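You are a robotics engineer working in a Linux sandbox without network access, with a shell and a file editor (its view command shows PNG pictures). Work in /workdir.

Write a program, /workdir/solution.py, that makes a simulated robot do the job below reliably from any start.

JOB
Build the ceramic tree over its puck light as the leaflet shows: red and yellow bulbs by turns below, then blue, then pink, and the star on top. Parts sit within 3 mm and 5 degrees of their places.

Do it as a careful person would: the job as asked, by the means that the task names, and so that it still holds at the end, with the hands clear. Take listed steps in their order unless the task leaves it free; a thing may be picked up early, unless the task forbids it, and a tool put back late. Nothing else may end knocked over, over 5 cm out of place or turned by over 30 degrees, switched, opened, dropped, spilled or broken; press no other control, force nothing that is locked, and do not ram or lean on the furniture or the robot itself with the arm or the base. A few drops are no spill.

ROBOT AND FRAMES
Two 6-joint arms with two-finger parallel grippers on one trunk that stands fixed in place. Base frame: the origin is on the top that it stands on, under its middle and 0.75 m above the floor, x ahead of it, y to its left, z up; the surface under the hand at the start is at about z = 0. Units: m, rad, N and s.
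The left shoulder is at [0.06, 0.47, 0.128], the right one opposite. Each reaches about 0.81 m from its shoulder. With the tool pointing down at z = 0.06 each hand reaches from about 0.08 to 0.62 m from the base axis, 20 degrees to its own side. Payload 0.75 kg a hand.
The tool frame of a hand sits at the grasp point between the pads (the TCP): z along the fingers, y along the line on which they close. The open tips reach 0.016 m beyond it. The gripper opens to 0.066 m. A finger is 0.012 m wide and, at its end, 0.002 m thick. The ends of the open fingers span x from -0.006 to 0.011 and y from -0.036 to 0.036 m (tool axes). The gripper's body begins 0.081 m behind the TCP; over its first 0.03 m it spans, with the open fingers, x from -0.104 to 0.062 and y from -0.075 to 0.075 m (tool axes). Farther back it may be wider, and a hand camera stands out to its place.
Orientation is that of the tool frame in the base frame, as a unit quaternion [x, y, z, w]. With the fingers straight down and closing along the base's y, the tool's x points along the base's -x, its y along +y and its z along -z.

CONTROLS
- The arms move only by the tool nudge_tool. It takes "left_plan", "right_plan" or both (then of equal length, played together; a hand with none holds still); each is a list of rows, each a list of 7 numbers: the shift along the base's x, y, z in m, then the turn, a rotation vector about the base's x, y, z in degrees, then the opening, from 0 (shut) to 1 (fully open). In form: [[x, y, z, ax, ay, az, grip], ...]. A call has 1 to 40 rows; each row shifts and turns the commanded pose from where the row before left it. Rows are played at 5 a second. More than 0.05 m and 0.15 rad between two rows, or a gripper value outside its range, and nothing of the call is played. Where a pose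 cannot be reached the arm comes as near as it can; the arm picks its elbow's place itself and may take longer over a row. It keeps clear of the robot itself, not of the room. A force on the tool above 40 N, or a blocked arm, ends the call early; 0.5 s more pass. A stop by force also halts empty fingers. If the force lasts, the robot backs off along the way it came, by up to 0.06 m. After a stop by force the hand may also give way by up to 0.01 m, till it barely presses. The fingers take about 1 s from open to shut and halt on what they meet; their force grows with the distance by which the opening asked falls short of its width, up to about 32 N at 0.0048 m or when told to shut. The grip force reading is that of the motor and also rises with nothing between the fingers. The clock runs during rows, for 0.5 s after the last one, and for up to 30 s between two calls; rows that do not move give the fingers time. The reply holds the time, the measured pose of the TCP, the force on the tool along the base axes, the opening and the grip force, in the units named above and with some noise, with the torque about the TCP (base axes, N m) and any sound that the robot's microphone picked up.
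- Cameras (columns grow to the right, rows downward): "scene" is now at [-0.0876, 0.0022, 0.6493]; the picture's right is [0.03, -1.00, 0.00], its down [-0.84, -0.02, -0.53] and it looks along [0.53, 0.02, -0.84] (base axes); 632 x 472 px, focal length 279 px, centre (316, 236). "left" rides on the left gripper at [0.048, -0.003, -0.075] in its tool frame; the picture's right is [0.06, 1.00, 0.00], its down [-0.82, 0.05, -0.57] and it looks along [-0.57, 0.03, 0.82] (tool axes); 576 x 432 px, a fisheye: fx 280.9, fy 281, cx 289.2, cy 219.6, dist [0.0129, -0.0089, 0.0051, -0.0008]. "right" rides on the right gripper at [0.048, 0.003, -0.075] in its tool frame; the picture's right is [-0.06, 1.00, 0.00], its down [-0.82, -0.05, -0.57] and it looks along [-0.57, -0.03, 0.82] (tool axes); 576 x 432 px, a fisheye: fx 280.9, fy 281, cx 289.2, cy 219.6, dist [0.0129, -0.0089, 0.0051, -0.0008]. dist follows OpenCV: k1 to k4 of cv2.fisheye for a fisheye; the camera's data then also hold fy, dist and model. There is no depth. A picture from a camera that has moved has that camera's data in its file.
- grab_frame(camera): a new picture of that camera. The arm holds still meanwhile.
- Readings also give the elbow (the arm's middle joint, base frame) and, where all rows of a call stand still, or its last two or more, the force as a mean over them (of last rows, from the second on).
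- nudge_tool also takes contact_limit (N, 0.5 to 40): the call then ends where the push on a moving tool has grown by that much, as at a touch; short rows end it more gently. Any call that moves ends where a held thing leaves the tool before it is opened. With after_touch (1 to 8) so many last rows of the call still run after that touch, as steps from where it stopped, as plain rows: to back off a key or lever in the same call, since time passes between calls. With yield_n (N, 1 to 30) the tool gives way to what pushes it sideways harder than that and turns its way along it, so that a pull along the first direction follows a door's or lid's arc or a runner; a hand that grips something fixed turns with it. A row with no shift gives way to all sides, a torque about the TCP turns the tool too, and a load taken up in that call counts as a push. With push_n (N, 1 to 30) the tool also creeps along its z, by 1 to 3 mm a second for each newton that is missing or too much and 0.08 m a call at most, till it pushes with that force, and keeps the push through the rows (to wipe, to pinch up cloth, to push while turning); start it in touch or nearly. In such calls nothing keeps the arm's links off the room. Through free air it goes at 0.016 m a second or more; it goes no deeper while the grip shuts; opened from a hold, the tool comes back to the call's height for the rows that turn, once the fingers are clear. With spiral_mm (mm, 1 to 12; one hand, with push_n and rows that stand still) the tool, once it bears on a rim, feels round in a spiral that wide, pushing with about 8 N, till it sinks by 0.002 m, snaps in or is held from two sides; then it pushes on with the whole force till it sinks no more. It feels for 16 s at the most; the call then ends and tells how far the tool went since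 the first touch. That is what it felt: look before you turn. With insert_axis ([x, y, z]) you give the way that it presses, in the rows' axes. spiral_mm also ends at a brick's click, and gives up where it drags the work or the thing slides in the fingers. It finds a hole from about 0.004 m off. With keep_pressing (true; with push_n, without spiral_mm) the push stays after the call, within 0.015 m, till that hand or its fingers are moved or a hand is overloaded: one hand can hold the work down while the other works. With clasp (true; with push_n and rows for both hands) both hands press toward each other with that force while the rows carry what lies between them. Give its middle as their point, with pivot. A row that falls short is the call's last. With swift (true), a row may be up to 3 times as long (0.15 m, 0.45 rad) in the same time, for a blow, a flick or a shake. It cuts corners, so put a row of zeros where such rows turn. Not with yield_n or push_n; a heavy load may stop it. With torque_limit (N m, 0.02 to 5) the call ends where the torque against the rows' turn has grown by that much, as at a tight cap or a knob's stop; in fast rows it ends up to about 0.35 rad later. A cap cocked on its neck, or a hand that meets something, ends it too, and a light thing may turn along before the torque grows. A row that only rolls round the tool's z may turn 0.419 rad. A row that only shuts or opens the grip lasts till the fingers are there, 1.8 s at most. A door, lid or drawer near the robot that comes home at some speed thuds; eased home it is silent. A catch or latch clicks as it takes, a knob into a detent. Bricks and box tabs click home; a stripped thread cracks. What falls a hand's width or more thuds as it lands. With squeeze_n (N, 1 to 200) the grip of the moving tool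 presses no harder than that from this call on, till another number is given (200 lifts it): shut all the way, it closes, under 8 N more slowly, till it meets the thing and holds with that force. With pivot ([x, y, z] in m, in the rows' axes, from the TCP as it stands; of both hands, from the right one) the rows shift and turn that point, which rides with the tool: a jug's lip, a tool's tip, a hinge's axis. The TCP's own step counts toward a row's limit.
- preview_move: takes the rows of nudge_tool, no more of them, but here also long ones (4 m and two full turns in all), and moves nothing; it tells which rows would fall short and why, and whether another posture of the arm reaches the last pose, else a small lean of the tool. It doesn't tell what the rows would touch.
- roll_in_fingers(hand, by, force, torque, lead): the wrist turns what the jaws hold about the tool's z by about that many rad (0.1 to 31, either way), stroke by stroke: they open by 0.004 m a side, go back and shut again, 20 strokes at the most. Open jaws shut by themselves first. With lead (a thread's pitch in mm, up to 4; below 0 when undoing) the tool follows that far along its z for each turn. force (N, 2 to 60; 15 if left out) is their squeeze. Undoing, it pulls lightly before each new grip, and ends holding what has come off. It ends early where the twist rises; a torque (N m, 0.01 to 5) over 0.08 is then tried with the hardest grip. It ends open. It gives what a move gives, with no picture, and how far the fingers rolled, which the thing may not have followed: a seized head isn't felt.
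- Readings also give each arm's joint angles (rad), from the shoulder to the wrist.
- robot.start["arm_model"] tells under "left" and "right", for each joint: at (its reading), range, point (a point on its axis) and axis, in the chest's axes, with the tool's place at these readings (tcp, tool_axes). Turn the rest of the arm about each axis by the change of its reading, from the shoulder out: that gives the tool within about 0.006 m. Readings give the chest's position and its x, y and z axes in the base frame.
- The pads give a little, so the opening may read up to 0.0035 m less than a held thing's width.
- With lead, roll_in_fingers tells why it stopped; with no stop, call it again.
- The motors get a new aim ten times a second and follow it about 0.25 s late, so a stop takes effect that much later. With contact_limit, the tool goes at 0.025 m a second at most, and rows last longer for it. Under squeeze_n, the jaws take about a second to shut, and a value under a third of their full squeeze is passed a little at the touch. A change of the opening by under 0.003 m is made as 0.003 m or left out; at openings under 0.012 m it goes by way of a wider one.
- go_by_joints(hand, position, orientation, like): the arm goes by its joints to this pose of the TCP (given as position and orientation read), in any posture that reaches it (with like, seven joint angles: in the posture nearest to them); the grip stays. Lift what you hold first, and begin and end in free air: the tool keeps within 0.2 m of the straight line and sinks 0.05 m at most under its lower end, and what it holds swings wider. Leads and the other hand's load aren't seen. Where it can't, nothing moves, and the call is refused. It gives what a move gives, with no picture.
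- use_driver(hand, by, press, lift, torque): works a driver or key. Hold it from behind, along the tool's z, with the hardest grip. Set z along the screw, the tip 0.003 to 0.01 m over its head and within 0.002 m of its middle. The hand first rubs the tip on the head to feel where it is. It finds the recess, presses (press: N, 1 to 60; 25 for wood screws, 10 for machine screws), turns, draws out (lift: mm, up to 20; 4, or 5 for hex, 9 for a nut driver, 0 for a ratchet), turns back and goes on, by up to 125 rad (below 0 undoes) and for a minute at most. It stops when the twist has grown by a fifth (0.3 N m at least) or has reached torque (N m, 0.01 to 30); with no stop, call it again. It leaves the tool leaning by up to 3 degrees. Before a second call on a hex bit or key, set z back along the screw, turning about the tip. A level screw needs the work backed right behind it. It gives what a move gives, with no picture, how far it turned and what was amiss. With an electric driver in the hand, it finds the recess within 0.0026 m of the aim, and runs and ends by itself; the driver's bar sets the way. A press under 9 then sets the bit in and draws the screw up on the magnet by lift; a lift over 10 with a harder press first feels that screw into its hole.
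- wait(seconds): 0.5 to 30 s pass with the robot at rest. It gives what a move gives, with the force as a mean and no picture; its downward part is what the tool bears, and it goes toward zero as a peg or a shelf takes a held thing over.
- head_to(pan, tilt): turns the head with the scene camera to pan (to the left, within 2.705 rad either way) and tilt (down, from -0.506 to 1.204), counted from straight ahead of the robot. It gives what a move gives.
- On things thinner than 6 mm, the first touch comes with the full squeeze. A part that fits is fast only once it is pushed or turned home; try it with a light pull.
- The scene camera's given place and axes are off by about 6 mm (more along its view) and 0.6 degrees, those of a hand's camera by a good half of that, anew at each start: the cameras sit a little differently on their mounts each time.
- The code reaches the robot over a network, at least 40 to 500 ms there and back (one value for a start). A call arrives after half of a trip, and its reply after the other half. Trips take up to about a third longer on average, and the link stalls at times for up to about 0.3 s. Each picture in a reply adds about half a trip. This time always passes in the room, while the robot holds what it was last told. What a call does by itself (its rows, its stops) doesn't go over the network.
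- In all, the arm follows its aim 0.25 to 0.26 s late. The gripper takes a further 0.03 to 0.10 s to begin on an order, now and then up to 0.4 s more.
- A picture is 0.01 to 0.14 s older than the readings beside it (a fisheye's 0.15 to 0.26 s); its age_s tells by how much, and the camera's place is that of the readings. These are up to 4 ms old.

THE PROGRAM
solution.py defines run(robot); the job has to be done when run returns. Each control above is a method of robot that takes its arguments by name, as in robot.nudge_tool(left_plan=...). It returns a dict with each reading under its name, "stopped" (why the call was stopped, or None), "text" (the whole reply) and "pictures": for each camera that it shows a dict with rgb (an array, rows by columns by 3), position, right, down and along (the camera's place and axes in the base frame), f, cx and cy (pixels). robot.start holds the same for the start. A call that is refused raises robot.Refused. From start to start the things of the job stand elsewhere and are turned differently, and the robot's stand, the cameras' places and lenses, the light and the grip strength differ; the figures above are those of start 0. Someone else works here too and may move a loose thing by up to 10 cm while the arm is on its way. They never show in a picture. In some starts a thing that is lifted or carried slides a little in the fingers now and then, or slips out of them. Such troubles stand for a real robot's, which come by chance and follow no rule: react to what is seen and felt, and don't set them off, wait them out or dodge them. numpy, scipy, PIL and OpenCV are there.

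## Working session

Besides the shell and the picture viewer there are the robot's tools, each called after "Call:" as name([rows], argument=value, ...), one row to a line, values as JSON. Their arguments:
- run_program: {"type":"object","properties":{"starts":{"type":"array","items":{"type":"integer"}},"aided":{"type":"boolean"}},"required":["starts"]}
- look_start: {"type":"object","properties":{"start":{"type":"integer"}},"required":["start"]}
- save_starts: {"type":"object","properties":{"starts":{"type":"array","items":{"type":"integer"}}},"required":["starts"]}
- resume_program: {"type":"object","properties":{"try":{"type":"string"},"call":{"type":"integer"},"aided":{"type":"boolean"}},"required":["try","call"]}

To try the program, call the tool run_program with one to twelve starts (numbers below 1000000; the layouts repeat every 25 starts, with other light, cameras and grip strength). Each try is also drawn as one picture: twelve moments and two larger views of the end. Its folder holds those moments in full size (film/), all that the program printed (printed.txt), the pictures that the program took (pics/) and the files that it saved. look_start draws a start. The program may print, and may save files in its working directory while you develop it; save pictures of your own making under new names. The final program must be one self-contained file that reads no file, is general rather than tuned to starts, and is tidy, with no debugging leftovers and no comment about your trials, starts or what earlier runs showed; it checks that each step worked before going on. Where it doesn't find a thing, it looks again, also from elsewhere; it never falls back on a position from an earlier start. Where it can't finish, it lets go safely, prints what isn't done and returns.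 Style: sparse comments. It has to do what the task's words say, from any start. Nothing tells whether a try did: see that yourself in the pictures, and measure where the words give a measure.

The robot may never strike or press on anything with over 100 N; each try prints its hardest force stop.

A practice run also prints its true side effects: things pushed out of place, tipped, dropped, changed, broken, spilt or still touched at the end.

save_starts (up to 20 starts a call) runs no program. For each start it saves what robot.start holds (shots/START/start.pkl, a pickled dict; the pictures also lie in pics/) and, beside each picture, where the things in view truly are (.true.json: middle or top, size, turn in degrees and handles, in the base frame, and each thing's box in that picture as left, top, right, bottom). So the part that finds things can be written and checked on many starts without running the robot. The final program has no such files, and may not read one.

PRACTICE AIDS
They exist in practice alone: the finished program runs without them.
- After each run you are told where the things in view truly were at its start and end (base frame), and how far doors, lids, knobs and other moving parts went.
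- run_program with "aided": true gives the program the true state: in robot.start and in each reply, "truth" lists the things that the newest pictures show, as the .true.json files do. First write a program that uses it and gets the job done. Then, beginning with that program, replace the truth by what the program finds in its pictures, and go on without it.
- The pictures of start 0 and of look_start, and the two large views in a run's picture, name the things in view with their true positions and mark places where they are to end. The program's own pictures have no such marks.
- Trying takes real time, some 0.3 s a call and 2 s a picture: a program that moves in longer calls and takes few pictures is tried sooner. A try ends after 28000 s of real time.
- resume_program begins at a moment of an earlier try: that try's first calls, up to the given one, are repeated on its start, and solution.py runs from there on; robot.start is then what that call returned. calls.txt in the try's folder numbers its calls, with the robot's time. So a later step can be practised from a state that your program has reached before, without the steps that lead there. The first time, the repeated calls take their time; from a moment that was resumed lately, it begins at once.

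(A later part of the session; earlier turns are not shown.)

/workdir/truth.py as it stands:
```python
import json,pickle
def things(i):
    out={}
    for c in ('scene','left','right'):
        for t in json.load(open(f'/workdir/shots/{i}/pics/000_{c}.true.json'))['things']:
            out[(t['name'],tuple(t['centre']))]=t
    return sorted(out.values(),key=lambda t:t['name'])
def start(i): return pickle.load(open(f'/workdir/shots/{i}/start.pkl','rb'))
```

```bash
cd /workdir; mkdir -p src
cat > src/a_core.py <<'E'
"""Builds the ceramic tree: puck light, three tiers, fourteen bulbs and the star.

Each arm calibrates its joint offsets and camera mount on the holes of the tiers and the rack.
Poses named in this file are true poses in the base frame (4 x 4); only Arm deals in readings.
"""
import cv2
import numpy as np
from scipy import ndimage
from scipy.spatial.transform import Rotation

cv2.setNumThreads(1)

MM = 0.001
DEG = np.pi / 180
UP = np.array([0.0, 0.0, 1.0])
FULL_OPENING = 0.066
TIP = 0.016


class Trouble(Exception):
    """A step went wrong and may be tried again."""


class GiveUp(Exception):
    """The job cannot be finished."""


# ---------------------------------------------------------------- geometry

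def rot(v):
    return cv2.Rodrigues(np.asarray(v, float))[0]


def rotvec(R):
    return Rotation.from_matrix(R).as_rotvec()


def frame(p=(0, 0, 0), R=None):
    T = np.eye(4)
    T[:3, 3] = p
    if R is not None:
        T[:3, :3] = R
    return T


def inv(T):
    return frame(-T[:3, :3].T @ T[:3, 3], T[:3, :3].T)


def apply(T, X):
    return np.asarray(X) @ T[:3, :3].T + T[:3, 3]


def shifted(T, d):
    return frame(T[:3, 3] + d, T[:3, :3])


def nudged(T, x):
    """T shifted by x[:3] and turned about its own origin by x[3:]."""
    return frame(T[:3, 3] + x[:3], rot(x[3:]) @ T[:3, :3])


def difference(A, B):
    return np.r_[A[:3, 3] - B[:3, 3], rotvec(A[:3, :3] @ B[:3, :3].T)]


def upright(p, yaw=0.0):
    return frame(p, rot([0, 0, yaw]))


def tool_pose(p, yaw, pitch=0.0):
    """Fingers down, the camera looking toward yaw; pitch swings the fingers that way too."""
    return frame(p, rot([0, 0, yaw]) @ rot([0, -pitch, 0]) @ np.diag([-1.0, 1.0, -1.0]))


def yaw_of(T):
    return np.arctan2(T[1, 0] - T[0, 1], T[0, 0] + T[1, 1])


def tilt_of(T):
    return np.arccos(np.clip(T[2, 2], -1, 1))


def wrap(a, period=2 * np.pi):
    return (a + period / 2) % period - period / 2


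def norm(v):
    return np.linalg.norm(v, axis=-1)


def unit(v):
    return v / (norm(v)[..., None] + 1e-12)


def heading(a):
    return np.stack([np.cos(a), np.sin(a), 0 * a], -1)


def circle(r, z, n):
    return r * heading(np.arange(n) * 2 * np.pi / n) + z * UP


def derivative(f, x, f0, step=1e-6):
    return np.stack([(f(x + d) - f0) / step for d in step * np.eye(len(x))], -1)


class Chain:
    """Kinematics of one arm."""
    JOINTS = [0, 1, 3, 4, 5, 6]

    def __init__(self, model, chest):
        self.zero = np.array(model['at'])[self.JOINTS]
        self.range = np.array(model['range'])[self.JOINTS]
        self.points = np.array(model['point'])[self.JOINTS] + chest
        self.axes = unit(np.array(model['axis'])[self.JOINTS])
        axes = Rotation.from_matrix(np.array(model['tool_axes']).T).as_matrix()
        self.tool = frame(np.array(model['tcp']) + chest, axes)
        self.shoulder = self.points[1]

    def solve(self, q):
        """The tool's pose, its Jacobian and the joints' places."""
        R, t = np.eye(3), np.zeros(3)
        axes, points = np.empty((6, 3)), np.empty((6, 3))
        for i in range(6):
            axes[i], points[i] = R @ self.axes[i], R @ self.points[i] + t
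            R = R @ rot(self.axes[i] * (q[i] - self.zero[i]))
            t = points[i] - R @ self.points[i]
        T = frame(t, R) @ self.tool
        return T, np.vstack([np.cross(axes, T[:3, 3] - points).T, axes.T]), points

    def pose(self, q):
        return self.solve(q)[0]

    def joints(self, T, q):
        """Joint angles near q that give the pose T, or None."""
        for _ in range(25):
            now, J, _ = self.solve(q)
            e = np.r_[T[:3, 3] - now[:3, 3], cv2.Rodrigues(T[:3, :3] @ now[:3, :3].T)[0].ravel()]
            if np.abs(e).max() < 2e-5:
                return q
            d = np.linalg.solve(J.T @ J + 1e-6 * np.eye(6), J.T @ e)
            q = q + d * min(1.0, 0.4 / np.abs(d).max())
        return None

    def margin(self, q):
        return min((q - self.range[:, 0]).min(), (self.range[:, 1] - q).min())


# ---------------------------------------------------------------- pictures

class View:
    """A picture with the pose of its camera."""

    def __init__(self, picture, T=None):
        self.rgb = picture['rgb']
        self.focal = np.array([picture['f'], picture.get('fy', picture['f'])])
        self.centre = np.array([picture['cx'], picture['cy']])
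        self.dist = np.array(picture['dist']) if picture.get('model') == 'fisheye' else None
        axes = np.array([picture['right'], picture['down'], picture['along']]).T
        self.T = frame(picture['position'], Rotation.from_matrix(axes).as_matrix()) if T is None else T

    @property
    def eye(self):
        return self.T[:3, 3]

    def _stretch(self, angle):
        a = angle * angle
        k = self.dist
        return 1 + a * (k[0] + a * (k[1] + a * (k[2] + a * k[3])))

    def project(self, X, T=None):
        T = self.T if T is None else T
        d = (np.asarray(X) - T[:3, 3]) @ T[:3, :3]
        if self.dist is None:
            return self.centre + self.focal * d[..., :2] / np.maximum(d[..., 2:], 1e-3)
        r = np.hypot(d[..., 0], d[..., 1]) + 1e-12
        angle = np.minimum(np.arctan2(r, d[..., 2]), 1.6)
        return self.centre + self.focal * d[..., :2] * (angle * self._stretch(angle) / r)[..., None]

    def rays(self, uv):
        m = (np.asarray(uv, float) - self.centre) / self.focal
        if self.dist is None:
            d = unit(np.concatenate([m, np.ones_like(m[..., :1])], -1))
        else:
            r = norm(m)[..., None] + 1e-12
            angle = r / self._stretch(r / self._stretch(r))
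            d = np.concatenate([m / r * np.sin(angle), np.cos(angle)], -1)
        return d @ self.T[:3, :3].T

    def on_level(self, uv, z):
        d = self.rays(uv)
        return self.eye + d * (z - self.eye[2]) / np.minimum(d[..., 2:], -1e-3)

    def inside(self, uv, border=3):
        h, w = self.rgb.shape[:2]
        ok = (uv[..., 0] > border) & (uv[..., 0] < w - 1 - border)
        ok &= (uv[..., 1] > border) & (uv[..., 1] < h - 1 - border)
        return ok if self.dist is None else ok & (norm(uv - self.centre) < 1.02 * self.focal[0] - border)

    def flatten(self, image, T, half, step):
        """The image as seen on the xy plane of T (rows along x), and where that is in view."""
        g = np.arange(-half, half + step / 2, step)
        X = np.stack([*np.meshgrid(g, g, indexing='ij'), np.zeros((len(g), len(g)))], -1)
        uv = self.project(apply(T, X)).astype(np.float32)
        return cv2.remap(image, uv[..., 0], uv[..., 1], cv2.INTER_LINEAR), self.inside(uv), X


def sample(image, uv):
    if image.ndim == 3:
        return np.stack([sample(image[..., c], uv) for c in range(image.shape[2])], -1)
    at = [uv[..., 1].ravel(), uv[..., 0].ravel()]
    return ndimage.map_coordinates(image, at, order=1, mode='nearest').reshape(uv.shape[:-1])


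def find_edges(image, uv, normals, reach):
    """Offset and strength of the steepest rise along each normal."""
    t = np.arange(-reach - 2, reach + 2.01, 0.5)
    v = sample(image, uv[:, None] + normals[:, None] * t[:, None])
    rise, t = v[:, 4:] - v[:, :-4], t[2:-2]
    k, rows = rise[:, 2:-2].argmax(1) + 2, np.arange(len(uv))
    near = np.stack([rise[rows, k + j] for j in range(-2, 3)], 1)
    w = np.clip(near - 0.3 * near[:, 2:3], 0, None) + 1e-9
    return t[k] + 0.5 * (w @ np.arange(-2, 3)) / w.sum(1), near[:, 2]


def fit_outline(image, outline, x, sigma, reaches, least):
    """Moves the parameters x until outline(x), pixels with normals, lies on rising edges.

    Returns them with their information matrix and the share of the outline that was found.
    """
    start, prior = x.copy(), np.diag(np.asarray(sigma, float) ** -2)
    for reach in reaches:
        uv, normals = outline(x)
        offset, strength = find_edges(image, uv, normals, reach)
        J = np.einsum('nij,ni->nj', derivative(lambda y: outline(y)[0], x, uv), normals)
        step = np.zeros(len(x))
        for scale in (reach, reach / 2, reach / 4, reach / 5):
            w = (strength > least) / (1 + ((offset - J @ step) / scale) ** 2)
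            H = J.T @ (J * w[:, None]) + prior
            step = np.linalg.solve(H, J.T @ (w * offset) + prior @ (start - x))
        x = x + step
    return x, H, np.mean((strength > least) & (np.abs(offset - J @ step) < 0.8))

E
cat > src/b_calib.py <<'E'

# ---------------------------------------------------------------- calibration

# Straight edges of a fingertip in the tool frame, y counted from half the opening.
FINGER_EDGES = np.array([[[14.85, 15.99, -16.3], [9.49, 3.96, 10.9]],
                         [[4.08, -0.02, 16.0], [-0.02, -0.03, 16.0]],
                         [[-2.25, 0.20, 13.6], [-12.28, 2.98, -14.0]]]) * MM


def locate_camera(picture, nominal, opening):
    """The hand camera's true place in the tool frame, as a change of the nominal one."""
    view = View(picture)
    grey = np.minimum(view.rgb.mean(2, dtype=np.float32), 200)
    points, along = [], []
    for side in (1, -1):
        for (a, b), n in zip((FINGER_EDGES + [0, opening / 2, 0]) * [1, side, 1], (14, 6, 14)):
            points.append(np.linspace(a, b, n))
            along.append(np.tile(side * (b - a), (n, 1)))
    points, along = np.vstack(points), np.vstack(along)

    def outline(x):
        T = nudged(nominal, x)
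        uv = view.project(points, T)
        d = unit(view.project(points + along * MM, T) - uv)
        return uv, np.c_[-d[:, 1], d[:, 0]]

    sight = unit(TIP * UP - nominal[:3, 3])
    shifts = np.mgrid[-39:40:3, -39:40:3].reshape(2, -1).T
    dark, best = np.minimum(grey, 130), (-np.inf, None)
    for nearer in np.arange(-14, 15, 2) * MM:
        uv, normals = outline(np.r_[sight * nearer, 0, 0, 0])
        uv = uv + shifts[:, None]
        score = (sample(dark, uv + 3 * normals) - sample(dark, uv - 3 * normals)).mean(1)
        if score.max() > best[0]:
            aside = nominal[:3, :2] @ (shifts[score.argmax()] / view.focal) * (0.1 - nearer)
            best = score.max(), np.r_[sight * nearer - aside, 0, 0, 0]
    x, H, share = fit_outline(grey, outline, best[1], [6 * MM] * 3 + [0.25 * DEG] * 3, (8, 5, 3, 3), 15)
    return (x, H) if share > 0.7 else None


class Body:
    """A thing with holes; its pose is estimated together with the calibration."""

    def __init__(self, calibration, T, sigma):
        self.calibration, self.origin = calibration, T
        self.index = calibration.extend(sigma)

    @property
    def T(self):
        return nudged(self.origin, self.calibration.x[self.index])


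class Calibration:
    """Least squares over every sighting: joint offsets, camera mounts and the poses of bodies."""
    JOINT_SIGMA = np.array([1.2, 0.6, 0.8, 3.0, 2.5, 1.2]) * DEG
    MOUNT_SIGMA = np.array([4 * MM] * 3 + [0.25 * DEG] * 3)
    POSE_NOISE = np.array([0.25 * MM] * 3 + [0.07 * DEG] * 3)
    PIXEL_NOISE = 0.25

    def __init__(self):
        self.x, self.sigma = np.zeros(0), np.zeros(0)
        self.priors, self.sightings = [], []
        self.covariance = np.zeros((0, 0))

    def extend(self, sigma):
        n = len(self.x)
        self.x, self.sigma = np.r_[self.x, np.zeros(len(sigma))], np.r_[self.sigma, sigma]
        grown = np.diag(self.sigma ** 2)
        grown[:n, :n] = self.covariance
        self.covariance = grown
        return np.arange(n, len(self.x))

    def _linearise(self, s):
        arm, view, x = s['arm'], s['view'], self.x
        tool, J, _ = arm.chain.solve(s['q'] + x[arm.index[:6]])
        camera = tool @ nudged(arm.nominal_mount, x[arm.index[6:]])
        X = np.vstack([apply(body.T, points) for body, points in s['parts']])
        uv = view.project(X, camera)
        by_point = derivative(lambda d: view.project(X + d, camera), np.zeros(3), uv)

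        def by_motion(about, rows=slice(None)):
            turn = np.cross((X[rows] - about)[:, None], by_point[rows])
            return np.concatenate([by_point[rows], turn], -1).reshape(-1, 6)

        by_camera = -by_motion(camera[:3, 3])
        blocks = [-by_motion(tool[:3, 3]) @ J, by_camera @ np.kron(np.eye(2), tool[:3, :3])]
        first = 0
        for body, points in s['parts']:
            block = np.zeros((uv.size, 6))
            block[2 * first:2 * (first + len(points))] = by_motion(body.T[:3, 3], slice(first, first + len(points)))
            blocks.append(block)
            first += len(points)
        noise = (by_camera * self.POSE_NOISE ** 2) @ by_camera.T + self.PIXEL_NOISE ** 2 * np.eye(uv.size)
        whiten = np.linalg.inv(np.linalg.cholesky(noise))
        s['index'] = np.concatenate([arm.index] + [body.index for body, _ in s['parts']])
        s['J'], s['r'] = whiten @ np.hstack(blocks), whiten @ (s['uv'] - uv).ravel()
        s['at'] = x[s['index']].copy()

    def _solve(self):
        for _ in range(8):
            H = np.diag(self.sigma ** -2)
            b, cost = -H @ self.x, np.sum((self.x / self.sigma) ** 2)
            for index, mean, information in self.priors:
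                H[np.ix_(index, index)] += information
                b[index] += information @ (mean - self.x[index])
            for s in self.sightings:
                if 'at' not in s or np.abs(self.x[s['index']] - s['at']).max() > 0.002:
                    self._linearise(s)
                r = s['r'] - s['J'] @ (self.x[s['index']] - s['at'])
                H[np.ix_(s['index'], s['index'])] += s['J'].T @ s['J']
                b[s['index']] += s['J'].T @ r
                cost += r @ r
            self.covariance = np.linalg.inv(H)
            step = self.covariance @ b
            self.x = self.x + step
            if np.abs(step).max() < 0.001:
                break
        return cost - b @ step

    def add_prior(self, index, mean, information):
        self.priors.append((index, mean, information))
        self._solve()

    def add(self, arm, view, parts, uv):
        """Takes in the holes seen in a picture, unless they contradict what is known."""
        before, x, covariance = self._solve(), self.x.copy(), self.covariance
        lens = View.__new__(View)
        lens.focal, lens.centre, lens.dist = view.focal, view.centre, view.dist
        self.sightings.append(dict(arm=arm, view=lens, q=view.q, parts=parts, uv=uv))
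        self.misfit = self._solve() - before
        if self.misfit < 40 + 4 * uv.size:
            return True
        self.sightings.pop()
        self.x, self.covariance = x, covariance
        return False

E
cat > src/c_arm.py <<'E'

# ---------------------------------------------------------------- arm

class Arm:
    """One arm, moved in true poses. It leads each joint by the lag that friction causes."""
    LAG = np.array([2.5, 18.0, 4.5, 3.0, 3.5, 2.5]) * MM
    LAG_SIGMA = np.array([0.7, 3.0, 1.0, 1.0, 1.0, 0.7]) * MM
    SCATTER = np.array([1.5, 2.0, 2.0, 2.5, 2.5, 2.5]) * MM

    def __init__(self, robot, side, calibration):
        self.robot, self.side, self.calibration = robot, side, calibration
        start = robot.start
        self.chain = Chain(start['arm_model'][side], np.array(start['chest position'], float))
        self.index = calibration.extend(np.r_[Calibration.JOINT_SIGMA, Calibration.MOUNT_SIGMA])
        self.read(start)
        self.nominal_mount = inv(self.chain.pose(self.q)) @ View(start['pictures'][side]).T
        self.opening = self.width
        self.friction = np.c_[np.zeros(6), self.LAG]
        self.doubt = np.zeros((6, 2, 2))
        self.doubt[:, 1, 1] = self.LAG_SIGMA ** 2
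        self.restart()

    def read(self, reply):
        q = np.array(reply[self.side + '_joint angles'])[Chain.JOINTS]
        T, J, _ = self.chain.solve(q)
        miss = np.array(reply[self.side + '_position']) - T[:3, 3]
        self.q = q + J[:3].T @ np.linalg.solve(J[:3] @ J[:3].T + 0.03 * np.eye(3), miss)
        self.width = reply[self.side + '_gripper_width']
        self.force = np.array(reply[self.side + '_wrist_force'])
        self.reply = reply

    def restart(self):
        """After a stop the robot's aim is only known to lie near the reading."""
        self.aim = self.q.copy()
        self.friction[:, 0] = 0
        self.doubt[:, 0, :] = self.doubt[:, :, 0] = 0
        self.doubt[:, 0, 0] = 0.01 ** 2

    @property
    def offsets(self):
        return self.calibration.x[self.index[:6]]

    @property
    def mount(self):
        return nudged(self.nominal_mount, self.calibration.x[self.index[6:]])

    @property
    def T(self):
        return self.chain.pose(self.q + self.offsets)

    @property
    def place(self):
        return self.T[:3, 3]

    def azimuth(self, p):
        return np.arctan2(*(p - self.chain.shoulder)[1::-1])

    def joints_for(self, T, margin=0.06):
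        """Joint readings for a true pose, in the elbow-up posture, or None."""
        reach = T[:3, 3] - 0.2 * T[:3, 2] - self.chain.shoulder
        span = norm(reach)
        if not 0.09 < span < 0.595:
            return None
        chain, azimuth = self.chain, np.arctan2(reach[1], reach[0])
        turn = np.sign(chain.axes[0, 2])
        bend = np.arccos(span / 0.606)
        shoulder = np.pi / 2 - np.arctan2(reach[2], norm(reach[:2])) - bend - 0.2
        q = np.array([turn * azimuth, shoulder, 2 * bend - 0.05, 0, np.pi - shoulder - 2 * bend, 0])
        now = chain.pose(q)
        q[5] = wrap(turn * np.arctan2(T[:3, 0] @ now[:3, 1], T[:3, 0] @ now[:3, 0]))
        q = chain.joints(T, q)
        if q is None:
            return None
        q[5] = wrap(q[5])
        q = q - self.offsets
        return q if chain.margin(q) > margin and abs(q[3]) < 1.3 and q[4] > 0.25 else None

    def path(self, poses, stride=0.032, start=None):
        """Joint readings along straight lines through true poses."""
        q = self.q if start is None else start
        path = []
        for T in poses:
            goal = self.joints_for(T, 0.02)
            if goal is None:
                raise Trouble('a pose is out of reach of the %s arm' % self.side)
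            a, b = q + self.offsets, goal + self.offsets
            first = self.chain.pose(a)
            between = [self.chain.pose(a + (b - a) * s) for s in np.linspace(0, 1, 5)]
            turn = sum(norm(difference(A, B)[3:]) for A, B in zip(between, between[1:]))
            n = int(np.ceil(max(norm(T[:3, 3] - first[:3, 3]) / stride, turn / 0.11, 1e-3)))
            for s in np.arange(1, n) / n:
                guess = a + (b - a) * s
                line = frame(first[:3, 3] * (1 - s) + T[:3, 3] * s, self.chain.pose(guess)[:3, :3])
                exact = self.chain.joints(line, guess)
                path.append((guess if exact is None or self.chain.margin(exact) < 0.05 else exact) - self.offsets)
            path.append(goal)
            q = goal
        return path

    def rows(self, aims, opening):
        rows, T = [], self.chain.pose(self.aim)
        for q in aims:
            goal = self.chain.pose(q)
            d = difference(goal, T)
            n = int(np.ceil(max(norm(d[:3]) / 0.049, norm(d[3:]) / 0.148, 1e-3)))
            rows += [[*(d[:3] / n).tolist(), *np.degrees(d[3:] / n).tolist(), float(opening / FULL_OPENING)]] * n
            T = goal
        return rows

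    def follow(self, path, opening=None, rest=1, free=True, **options):
        """Plays joint readings. Unless free, the tool may touch and nothing is learnt of the friction."""
        self.opening = min(self.opening if opening is None else opening, FULL_OPENING)
        before, aims, last = self.q, [], self.q
        way, run = np.zeros(6), np.zeros(6)
        for q in path:
            step = q - last
            moving = np.abs(step) > 3e-4
            run = np.where(moving & (np.sign(step) != way), 0, run) + np.abs(step)
            way = np.where(moving, np.sign(step), way)
            aims.append(q + self.friction[:, 0] + self.friction[:, 1] * way)
            last = q
        rows = self.rows(aims + (aims[-1:] or [self.aim]) * rest, self.opening)
        for i in range(0, len(rows), 40):
            self.read(self.robot.nudge_tool(**{self.side + '_plan': rows[i:i + 40]}, **options))
            if self.reply['stopped']:
                self.restart()
                raise Trouble('the %s arm was stopped: %s' % (self.side, self.reply['stopped']))
        if aims:
            self.aim = aims[-1]
            if free:
                self._learn(way, run, np.abs(last - before).max())

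    def _learn(self, way, run, travel):
        """A Kalman filter for each joint: aim - reading = offset + lag * way."""
        error = self.aim - self.q
        for j in range(6):
            P = self.doubt[j]
            P += np.diag([(0.008 * travel) ** 2 + 1e-7, (0.3 * travel * self.LAG_SIGMA[j]) ** 2])
            if way[j]:
                h = np.array([1.0, way[j]])
                surprise = error[j] - h @ self.friction[j]
                if abs(surprise) > 0.02:
                    P[0, 0] += surprise ** 2
                gain = P @ h / (h @ P @ h + self.SCATTER[j] ** 2 * (1 if run[j] > 0.008 else 2))
                self.friction[j] += gain * surprise
                P -= np.outer(gain, h @ P)

    def move(self, *poses, stride=0.032, **options):
        self.follow(self.path(poses, stride), **options)

    def grip(self, opening, rest=1, **options):
        self.follow([], opening, rest, **options)

    def look(self):
        picture = self.robot.grab_frame(camera=self.side)['pictures'][self.side]
        view = View(picture, self.T @ self.mount)
        view.q, view.arm, view.tool, view.width = self.q, self, self.T, self.width
        return view

E
python3 - <<'E'
import sys; sys.path.insert(0,'/workdir')
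from truth import *
exec(''.join(open(f'/workdir/src/{f}.py').read() for f in('a_core','b_calib','c_arm')))
import time
np.set_printoptions(precision=2,suppress=True,linewidth=200)
class Rb: pass
for i in (1,6,11,22):
    rb=Rb(); rb.start=start(i); cal=Calibration()
    for side in('left','right'):
        a=Arm(rb,side,cal); t=time.time(); r=locate_camera(rb.start['pictures'][side],a.nominal_mount,a.width)
        print(i,side,r[0]*1000,nudged(a.nominal_mount,r[0])[:3,3]*1000,np.sqrt(np.diag(np.linalg.inv(r[1])))*1000,'%.2f'%(time.time()-t))
for side in('left','right'):
  a=Arm(rb,side,cal); print(a.chain.axes[0],a.chain.axes[5])
  for p,yaw,pitch in [([.3,-.05,.06],0,0),([.3,-.05,.06],1,0),([.3,-.05,.3],-2,0),([.112,-.365,.022],1,0),([.3,-.3,.02],.6,.96),([.3,-.3,.04],.6,-.6),([.3,-.1,.04],2.6,.6)]:
    t=time.time(); q=a.joints_for(tool_pose(p,yaw,pitch)); print(side,p,yaw,pitch,q,'%.4f'%(time.time()-t))
E
```

```text
1 left [-4.4  -0.09  6.46 -4.39 -0.55  6.52] [ 43.46  -3.1  -67.76] [0.23 0.39 0.25 3.46 3.55 2.26] 0.08
1 right [ 0.16  2.33 -1.38 -2.81  0.08  3.39] [ 48.5    4.51 -74.62] [0.27 0.43 0.29 3.48 3.66 2.47] 0.08
6 left [ 1.49  1.61 -3.7   2.06 -1.01 -4.31] [ 49.53  -1.31 -77.98] [0.29 0.45 0.35 3.61 3.77 2.54] 0.08
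6 right [-0.82 -2.25  1.28  2.94  0.69 -0.39] [ 46.53   1.08 -72.54] [0.26 0.43 0.27 3.54 3.64 2.39] 0.08
11 left [ 3.28  1.56 -6.53 -0.26 -0.29 -3.94] [ 50.88  -1.03 -80.67] [0.3  0.47 0.31 3.56 3.79 2.55] 0.08
11 right [ 0.56 -4.16 -4.21  2.29 -1.36 -2.99] [ 48.63  -0.51 -77.57] [0.28 0.44 0.29 3.5  3.71 2.44] 0.07
22 left [ 4.32  0.02 -6.88  0.69 -1.12 -4.24] [ 52.28  -2.92 -80.82] [0.31 0.47 0.33 3.56 3.8  2.69] 0.06
22 right [-2.66 -2.77 -2.33  3.82  0.01 -4.88] [ 44.62   0.12 -75.53] [0.27 0.42 0.28 3.57 3.64 2.28] 0.07
[ 0.  0. -1.] [ 0.01 -0.01  1.  ]
left [0.3, -0.05, 0.06] 0 0 [1.14 0.91 0.69 0.   1.55 1.14] 0.0010
left [0.3, -0.05, 0.06] 1 0 [1.14 0.91 0.69 0.   1.55 2.14] 0.0008
left [0.3, -0.05, 0.3] -2 0 None 0.0000
left [0.112, -0.365, 0.022] 1 0 None 0.0000
left [0.3, -0.3, 0.02] 0.6 0.96 None 0.0000
left [0.3, -0.3, 0.04] 0.6 -0.6 None 0.0000
left [0.3, -0.1, 0.04] 2.6 0.6 None 0.0000
[0. 0. 1.] [-0.01 -0.01 -1.  ]
right [0.3, -0.05, 0.06] 0 0 [1.05 0.52 1.39 0.   1.23 1.05] 0.0007
right [0.3, -0.05, 0.06] 1 0 [ 1.05  0.52  1.39 -0.    1.23  0.05] 0.0007
right [0.3, -0.05, 0.3] -2 0 None 0.0000
right [0.112, -0.365, 0.022] 1 0 [ 1.11 -0.58  2.84  0.    0.89  0.11] 0.0007
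right [0.3, -0.3, 0.02] 0.6 0.96 None 0.0010
right [0.3, -0.3, 0.04] 0.6 -0.6 [0.61 0.38 1.83 0.01 1.53 0.01] 0.0007
right [0.3, -0.1, 0.04] 2.6 0.6 [ 0.75  0.52  1.59  0.6   1.28 -2.1 ] 0.0008
```

```bash
cd /workdir && ls && cat src/a_core.py
```

```text
dev
mont.py
pics
runs
shots
solution.py
src
start0
truth.py
v
zoom.py
"""Builds the ceramic tree: puck light, three tiers, fourteen bulbs and the star.

Each arm calibrates its joint offsets and camera mount on the holes of the tiers and the rack.
Poses named in this file are true poses in the base frame (4 x 4); only Arm deals in readings.
"""
import cv2
import numpy as np
from scipy import ndimage
from scipy.spatial.transform import Rotation

cv2.setNumThreads(1)

MM = 0.001
DEG = np.pi / 180
UP = np.array([0.0, 0.0, 1.0])
FULL_OPENING = 0.066
TIP = 0.016


class Trouble(Exception):
    """A step went wrong and may be tried again."""


class GiveUp(Exception):
    """The job cannot be finished."""


# ---------------------------------------------------------------- geometry

def rot(v):
    return cv2.Rodrigues(np.asarray(v, float))[0]


def rotvec(R):
    return Rotation.from_matrix(R).as_rotvec()


def frame(p=(0, 0, 0), R=None):
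    T = np.eye(4)
    T[:3, 3] = p
    if R is not None:
        T[:3, :3] = R
    return T


def inv(T):
    return frame(-T[:3, :3].T @ T[:3, 3], T[:3, :3].T)


def apply(T, X):
    return np.asarray(X) @ T[:3, :3].T + T[:3, 3]


def shifted(T, d):
    return frame(T[:3, 3] + d, T[:3, :3])


def nudged(T, x):
    """T shifted by x[:3] and turned about its own origin by x[3:]."""
    return frame(T[:3, 3] + x[:3], rot(x[3:]) @ T[:3, :3])


def difference(A, B):
    return np.r_[A[:3, 3] - B[:3, 3], rotvec(A[:3, :3] @ B[:3, :3].T)]


def upright(p, yaw=0.0):
    return frame(p, rot([0, 0, yaw]))


def tool_pose(p, yaw, pitch=0.0):
    """Fingers down, the camera looking toward yaw; pitch swings the fingers that way too."""
    return frame(p, rot([0, 0, yaw]) @ rot([0, -pitch, 0]) @ np.diag([-1.0, 1.0, -1.0]))


def yaw_of(T):
    return np.arctan2(T[1, 0] - T[0, 1], T[0, 0] + T[1, 1])


def tilt_of(T):
    return np.arccos(np.clip(T[2, 2], -1, 1))


def wrap(a, period=2 * np.pi):
    return (a + period / 2) % period - period / 2


def norm(v):
    return np.linalg.norm(v, axis=-1)


def unit(v):
    return v / (norm(v)[..., None] + 1e-12)


def heading(a):
    return np.stack([np.cos(a), np.sin(a), 0 * a], -1)


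def circle(r, z, n):
    return r * heading(np.arange(n) * 2 * np.pi / n) + z * UP


def derivative(f, x, f0, step=1e-6):
    return np.stack([(f(x + d) - f0) / step for d in step * np.eye(len(x))], -1)


class Chain:
    """Kinematics of one arm."""
    JOINTS = [0, 1, 3, 4, 5, 6]

    def __init__(self, model, chest):
        self.zero = np.array(model['at'])[self.JOINTS]
        self.range = np.array(model['range'])[self.JOINTS]
        self.points = np.array(model['point'])[self.JOINTS] + chest
        self.axes = unit(np.array(model['axis'])[self.JOINTS])
        axes = Rotation.from_matrix(np.array(model['tool_axes']).T).as_matrix()
        self.tool = frame(np.array(model['tcp']) + chest, axes)
        self.shoulder = self.points[1]

    def solve(self, q):
        """The tool's pose, its Jacobian and the joints' places."""
        R, t = np.eye(3), np.zeros(3)
        axes, points = np.empty((6, 3)), np.empty((6, 3))
        for i in range(6):
            axes[i], points[i] = R @ self.axes[i], R @ self.points[i] + t
            R = R @ rot(self.axes[i] * (q[i] - self.zero[i]))
            t = points[i] - R @ self.points[i]
        T = frame(t, R) @ self.tool
        return T, np.vstack([np.cross(axes, T[:3, 3] - points).T, axes.T]), points

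    def pose(self, q):
        return self.solve(q)[0]

    def joints(self, T, q):
        """Joint angles near q that give the pose T, or None."""
        for _ in range(25):
            now, J, _ = self.solve(q)
            e = np.r_[T[:3, 3] - now[:3, 3], cv2.Rodrigues(T[:3, :3] @ now[:3, :3].T)[0].ravel()]
            if np.abs(e).max() < 2e-5:
                return q
            d = np.linalg.solve(J.T @ J + 1e-6 * np.eye(6), J.T @ e)
            q = q + d * min(1.0, 0.4 / np.abs(d).max())
        return None

    def margin(self, q):
        return min((q - self.range[:, 0]).min(), (self.range[:, 1] - q).min())


# ---------------------------------------------------------------- pictures

class View:
    """A picture with the pose of its camera."""

    def __init__(self, picture, T=None):
        self.rgb = picture['rgb']
        self.focal = np.array([picture['f'], picture.get('fy', picture['f'])])
        self.centre = np.array([picture['cx'], picture['cy']])
        self.dist = np.array(picture['dist']) if picture.get('model') == 'fisheye' else None
        axes = np.array([picture['right'], picture['down'], picture['along']]).T
        self.T = frame(picture['position'], Rotation.from_matrix(axes).as_matrix()) if T is None else T

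    @property
    def eye(self):
        return self.T[:3, 3]

    def _stretch(self, angle):
        a = angle * angle
        k = self.dist
        return 1 + a * (k[0] + a * (k[1] + a * (k[2] + a * k[3])))

    def project(self, X, T=None):
        T = self.T if T is None else T
        d = (np.asarray(X) - T[:3, 3]) @ T[:3, :3]
        if self.dist is None:
            return self.centre + self.focal * d[..., :2] / np.maximum(d[..., 2:], 1e-3)
        r = np.hypot(d[..., 0], d[..., 1]) + 1e-12
        angle = np.minimum(np.arctan2(r, d[..., 2]), 1.6)
        return self.centre + self.focal * d[..., :2] * (angle * self._stretch(angle) / r)[..., None]

    def rays(self, uv):
        m = (np.asarray(uv, float) - self.centre) / self.focal
        if self.dist is None:
            d = unit(np.concatenate([m, np.ones_like(m[..., :1])], -1))
        else:
            r = norm(m)[..., None] + 1e-12
            angle = r / self._stretch(r / self._stretch(r))
            d = np.concatenate([m / r * np.sin(angle), np.cos(angle)], -1)
        return d @ self.T[:3, :3].T

    def on_level(self, uv, z):
        d = self.rays(uv)
        return self.eye + d * (z - self.eye[2]) / np.minimum(d[..., 2:], -1e-3)

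    def inside(self, uv, border=3):
        h, w = self.rgb.shape[:2]
        ok = (uv[..., 0] > border) & (uv[..., 0] < w - 1 - border)
        ok &= (uv[..., 1] > border) & (uv[..., 1] < h - 1 - border)
        return ok if self.dist is None else ok & (norm(uv - self.centre) < 1.02 * self.focal[0] - border)

    def flatten(self, image, T, half, step):
        """The image as seen on the xy plane of T (rows along x), and where that is in view."""
        g = np.arange(-half, half + step / 2, step)
        X = np.stack([*np.meshgrid(g, g, indexing='ij'), np.zeros((len(g), len(g)))], -1)
        uv = self.project(apply(T, X)).astype(np.float32)
        return cv2.remap(image, uv[..., 0], uv[..., 1], cv2.INTER_LINEAR), self.inside(uv), X


def sample(image, uv):
    if image.ndim == 3:
        return np.stack([sample(image[..., c], uv) for c in range(image.shape[2])], -1)
    at = [uv[..., 1].ravel(), uv[..., 0].ravel()]
    return ndimage.map_coordinates(image, at, order=1, mode='nearest').reshape(uv.shape[:-1])


def find_edges(image, uv, normals, reach):
    """Offset and strength of the steepest rise along each normal."""
    t = np.arange(-reach - 2, reach + 2.01, 0.5)
    v = sample(image, uv[:, None] + normals[:, None] * t[:, None])
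    rise, t = v[:, 4:] - v[:, :-4], t[2:-2]
    k, rows = rise[:, 2:-2].argmax(1) + 2, np.arange(len(uv))
    near = np.stack([rise[rows, k + j] for j in range(-2, 3)], 1)
    w = np.clip(near - 0.3 * near[:, 2:3], 0, None) + 1e-9
    return t[k] + 0.5 * (w @ np.arange(-2, 3)) / w.sum(1), near[:, 2]


def fit_outline(image, outline, x, sigma, reaches, least):
    """Moves the parameters x until outline(x), pixels with normals, lies on rising edges.

    Returns them with their information matrix and the share of the outline that was found.
    """
    start, prior = x.copy(), np.diag(np.asarray(sigma, float) ** -2)
    for reach in reaches:
        uv, normals = outline(x)
        offset, strength = find_edges(image, uv, normals, reach)
        J = np.einsum('nij,ni->nj', derivative(lambda y: outline(y)[0], x, uv), normals)
        step = np.zeros(len(x))
        for scale in (reach, reach / 2, reach / 4, reach / 5):
            w = (strength > least) / (1 + ((offset - J @ step) / scale) ** 2)
            H = J.T @ (J * w[:, None]) + prior
            step = np.linalg.solve(H, J.T @ (w * offset) + prior @ (start - x))
        x = x + step
    return x, H, np.mean((strength > least) & (np.abs(offset - J @ step) < 0.8))
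```

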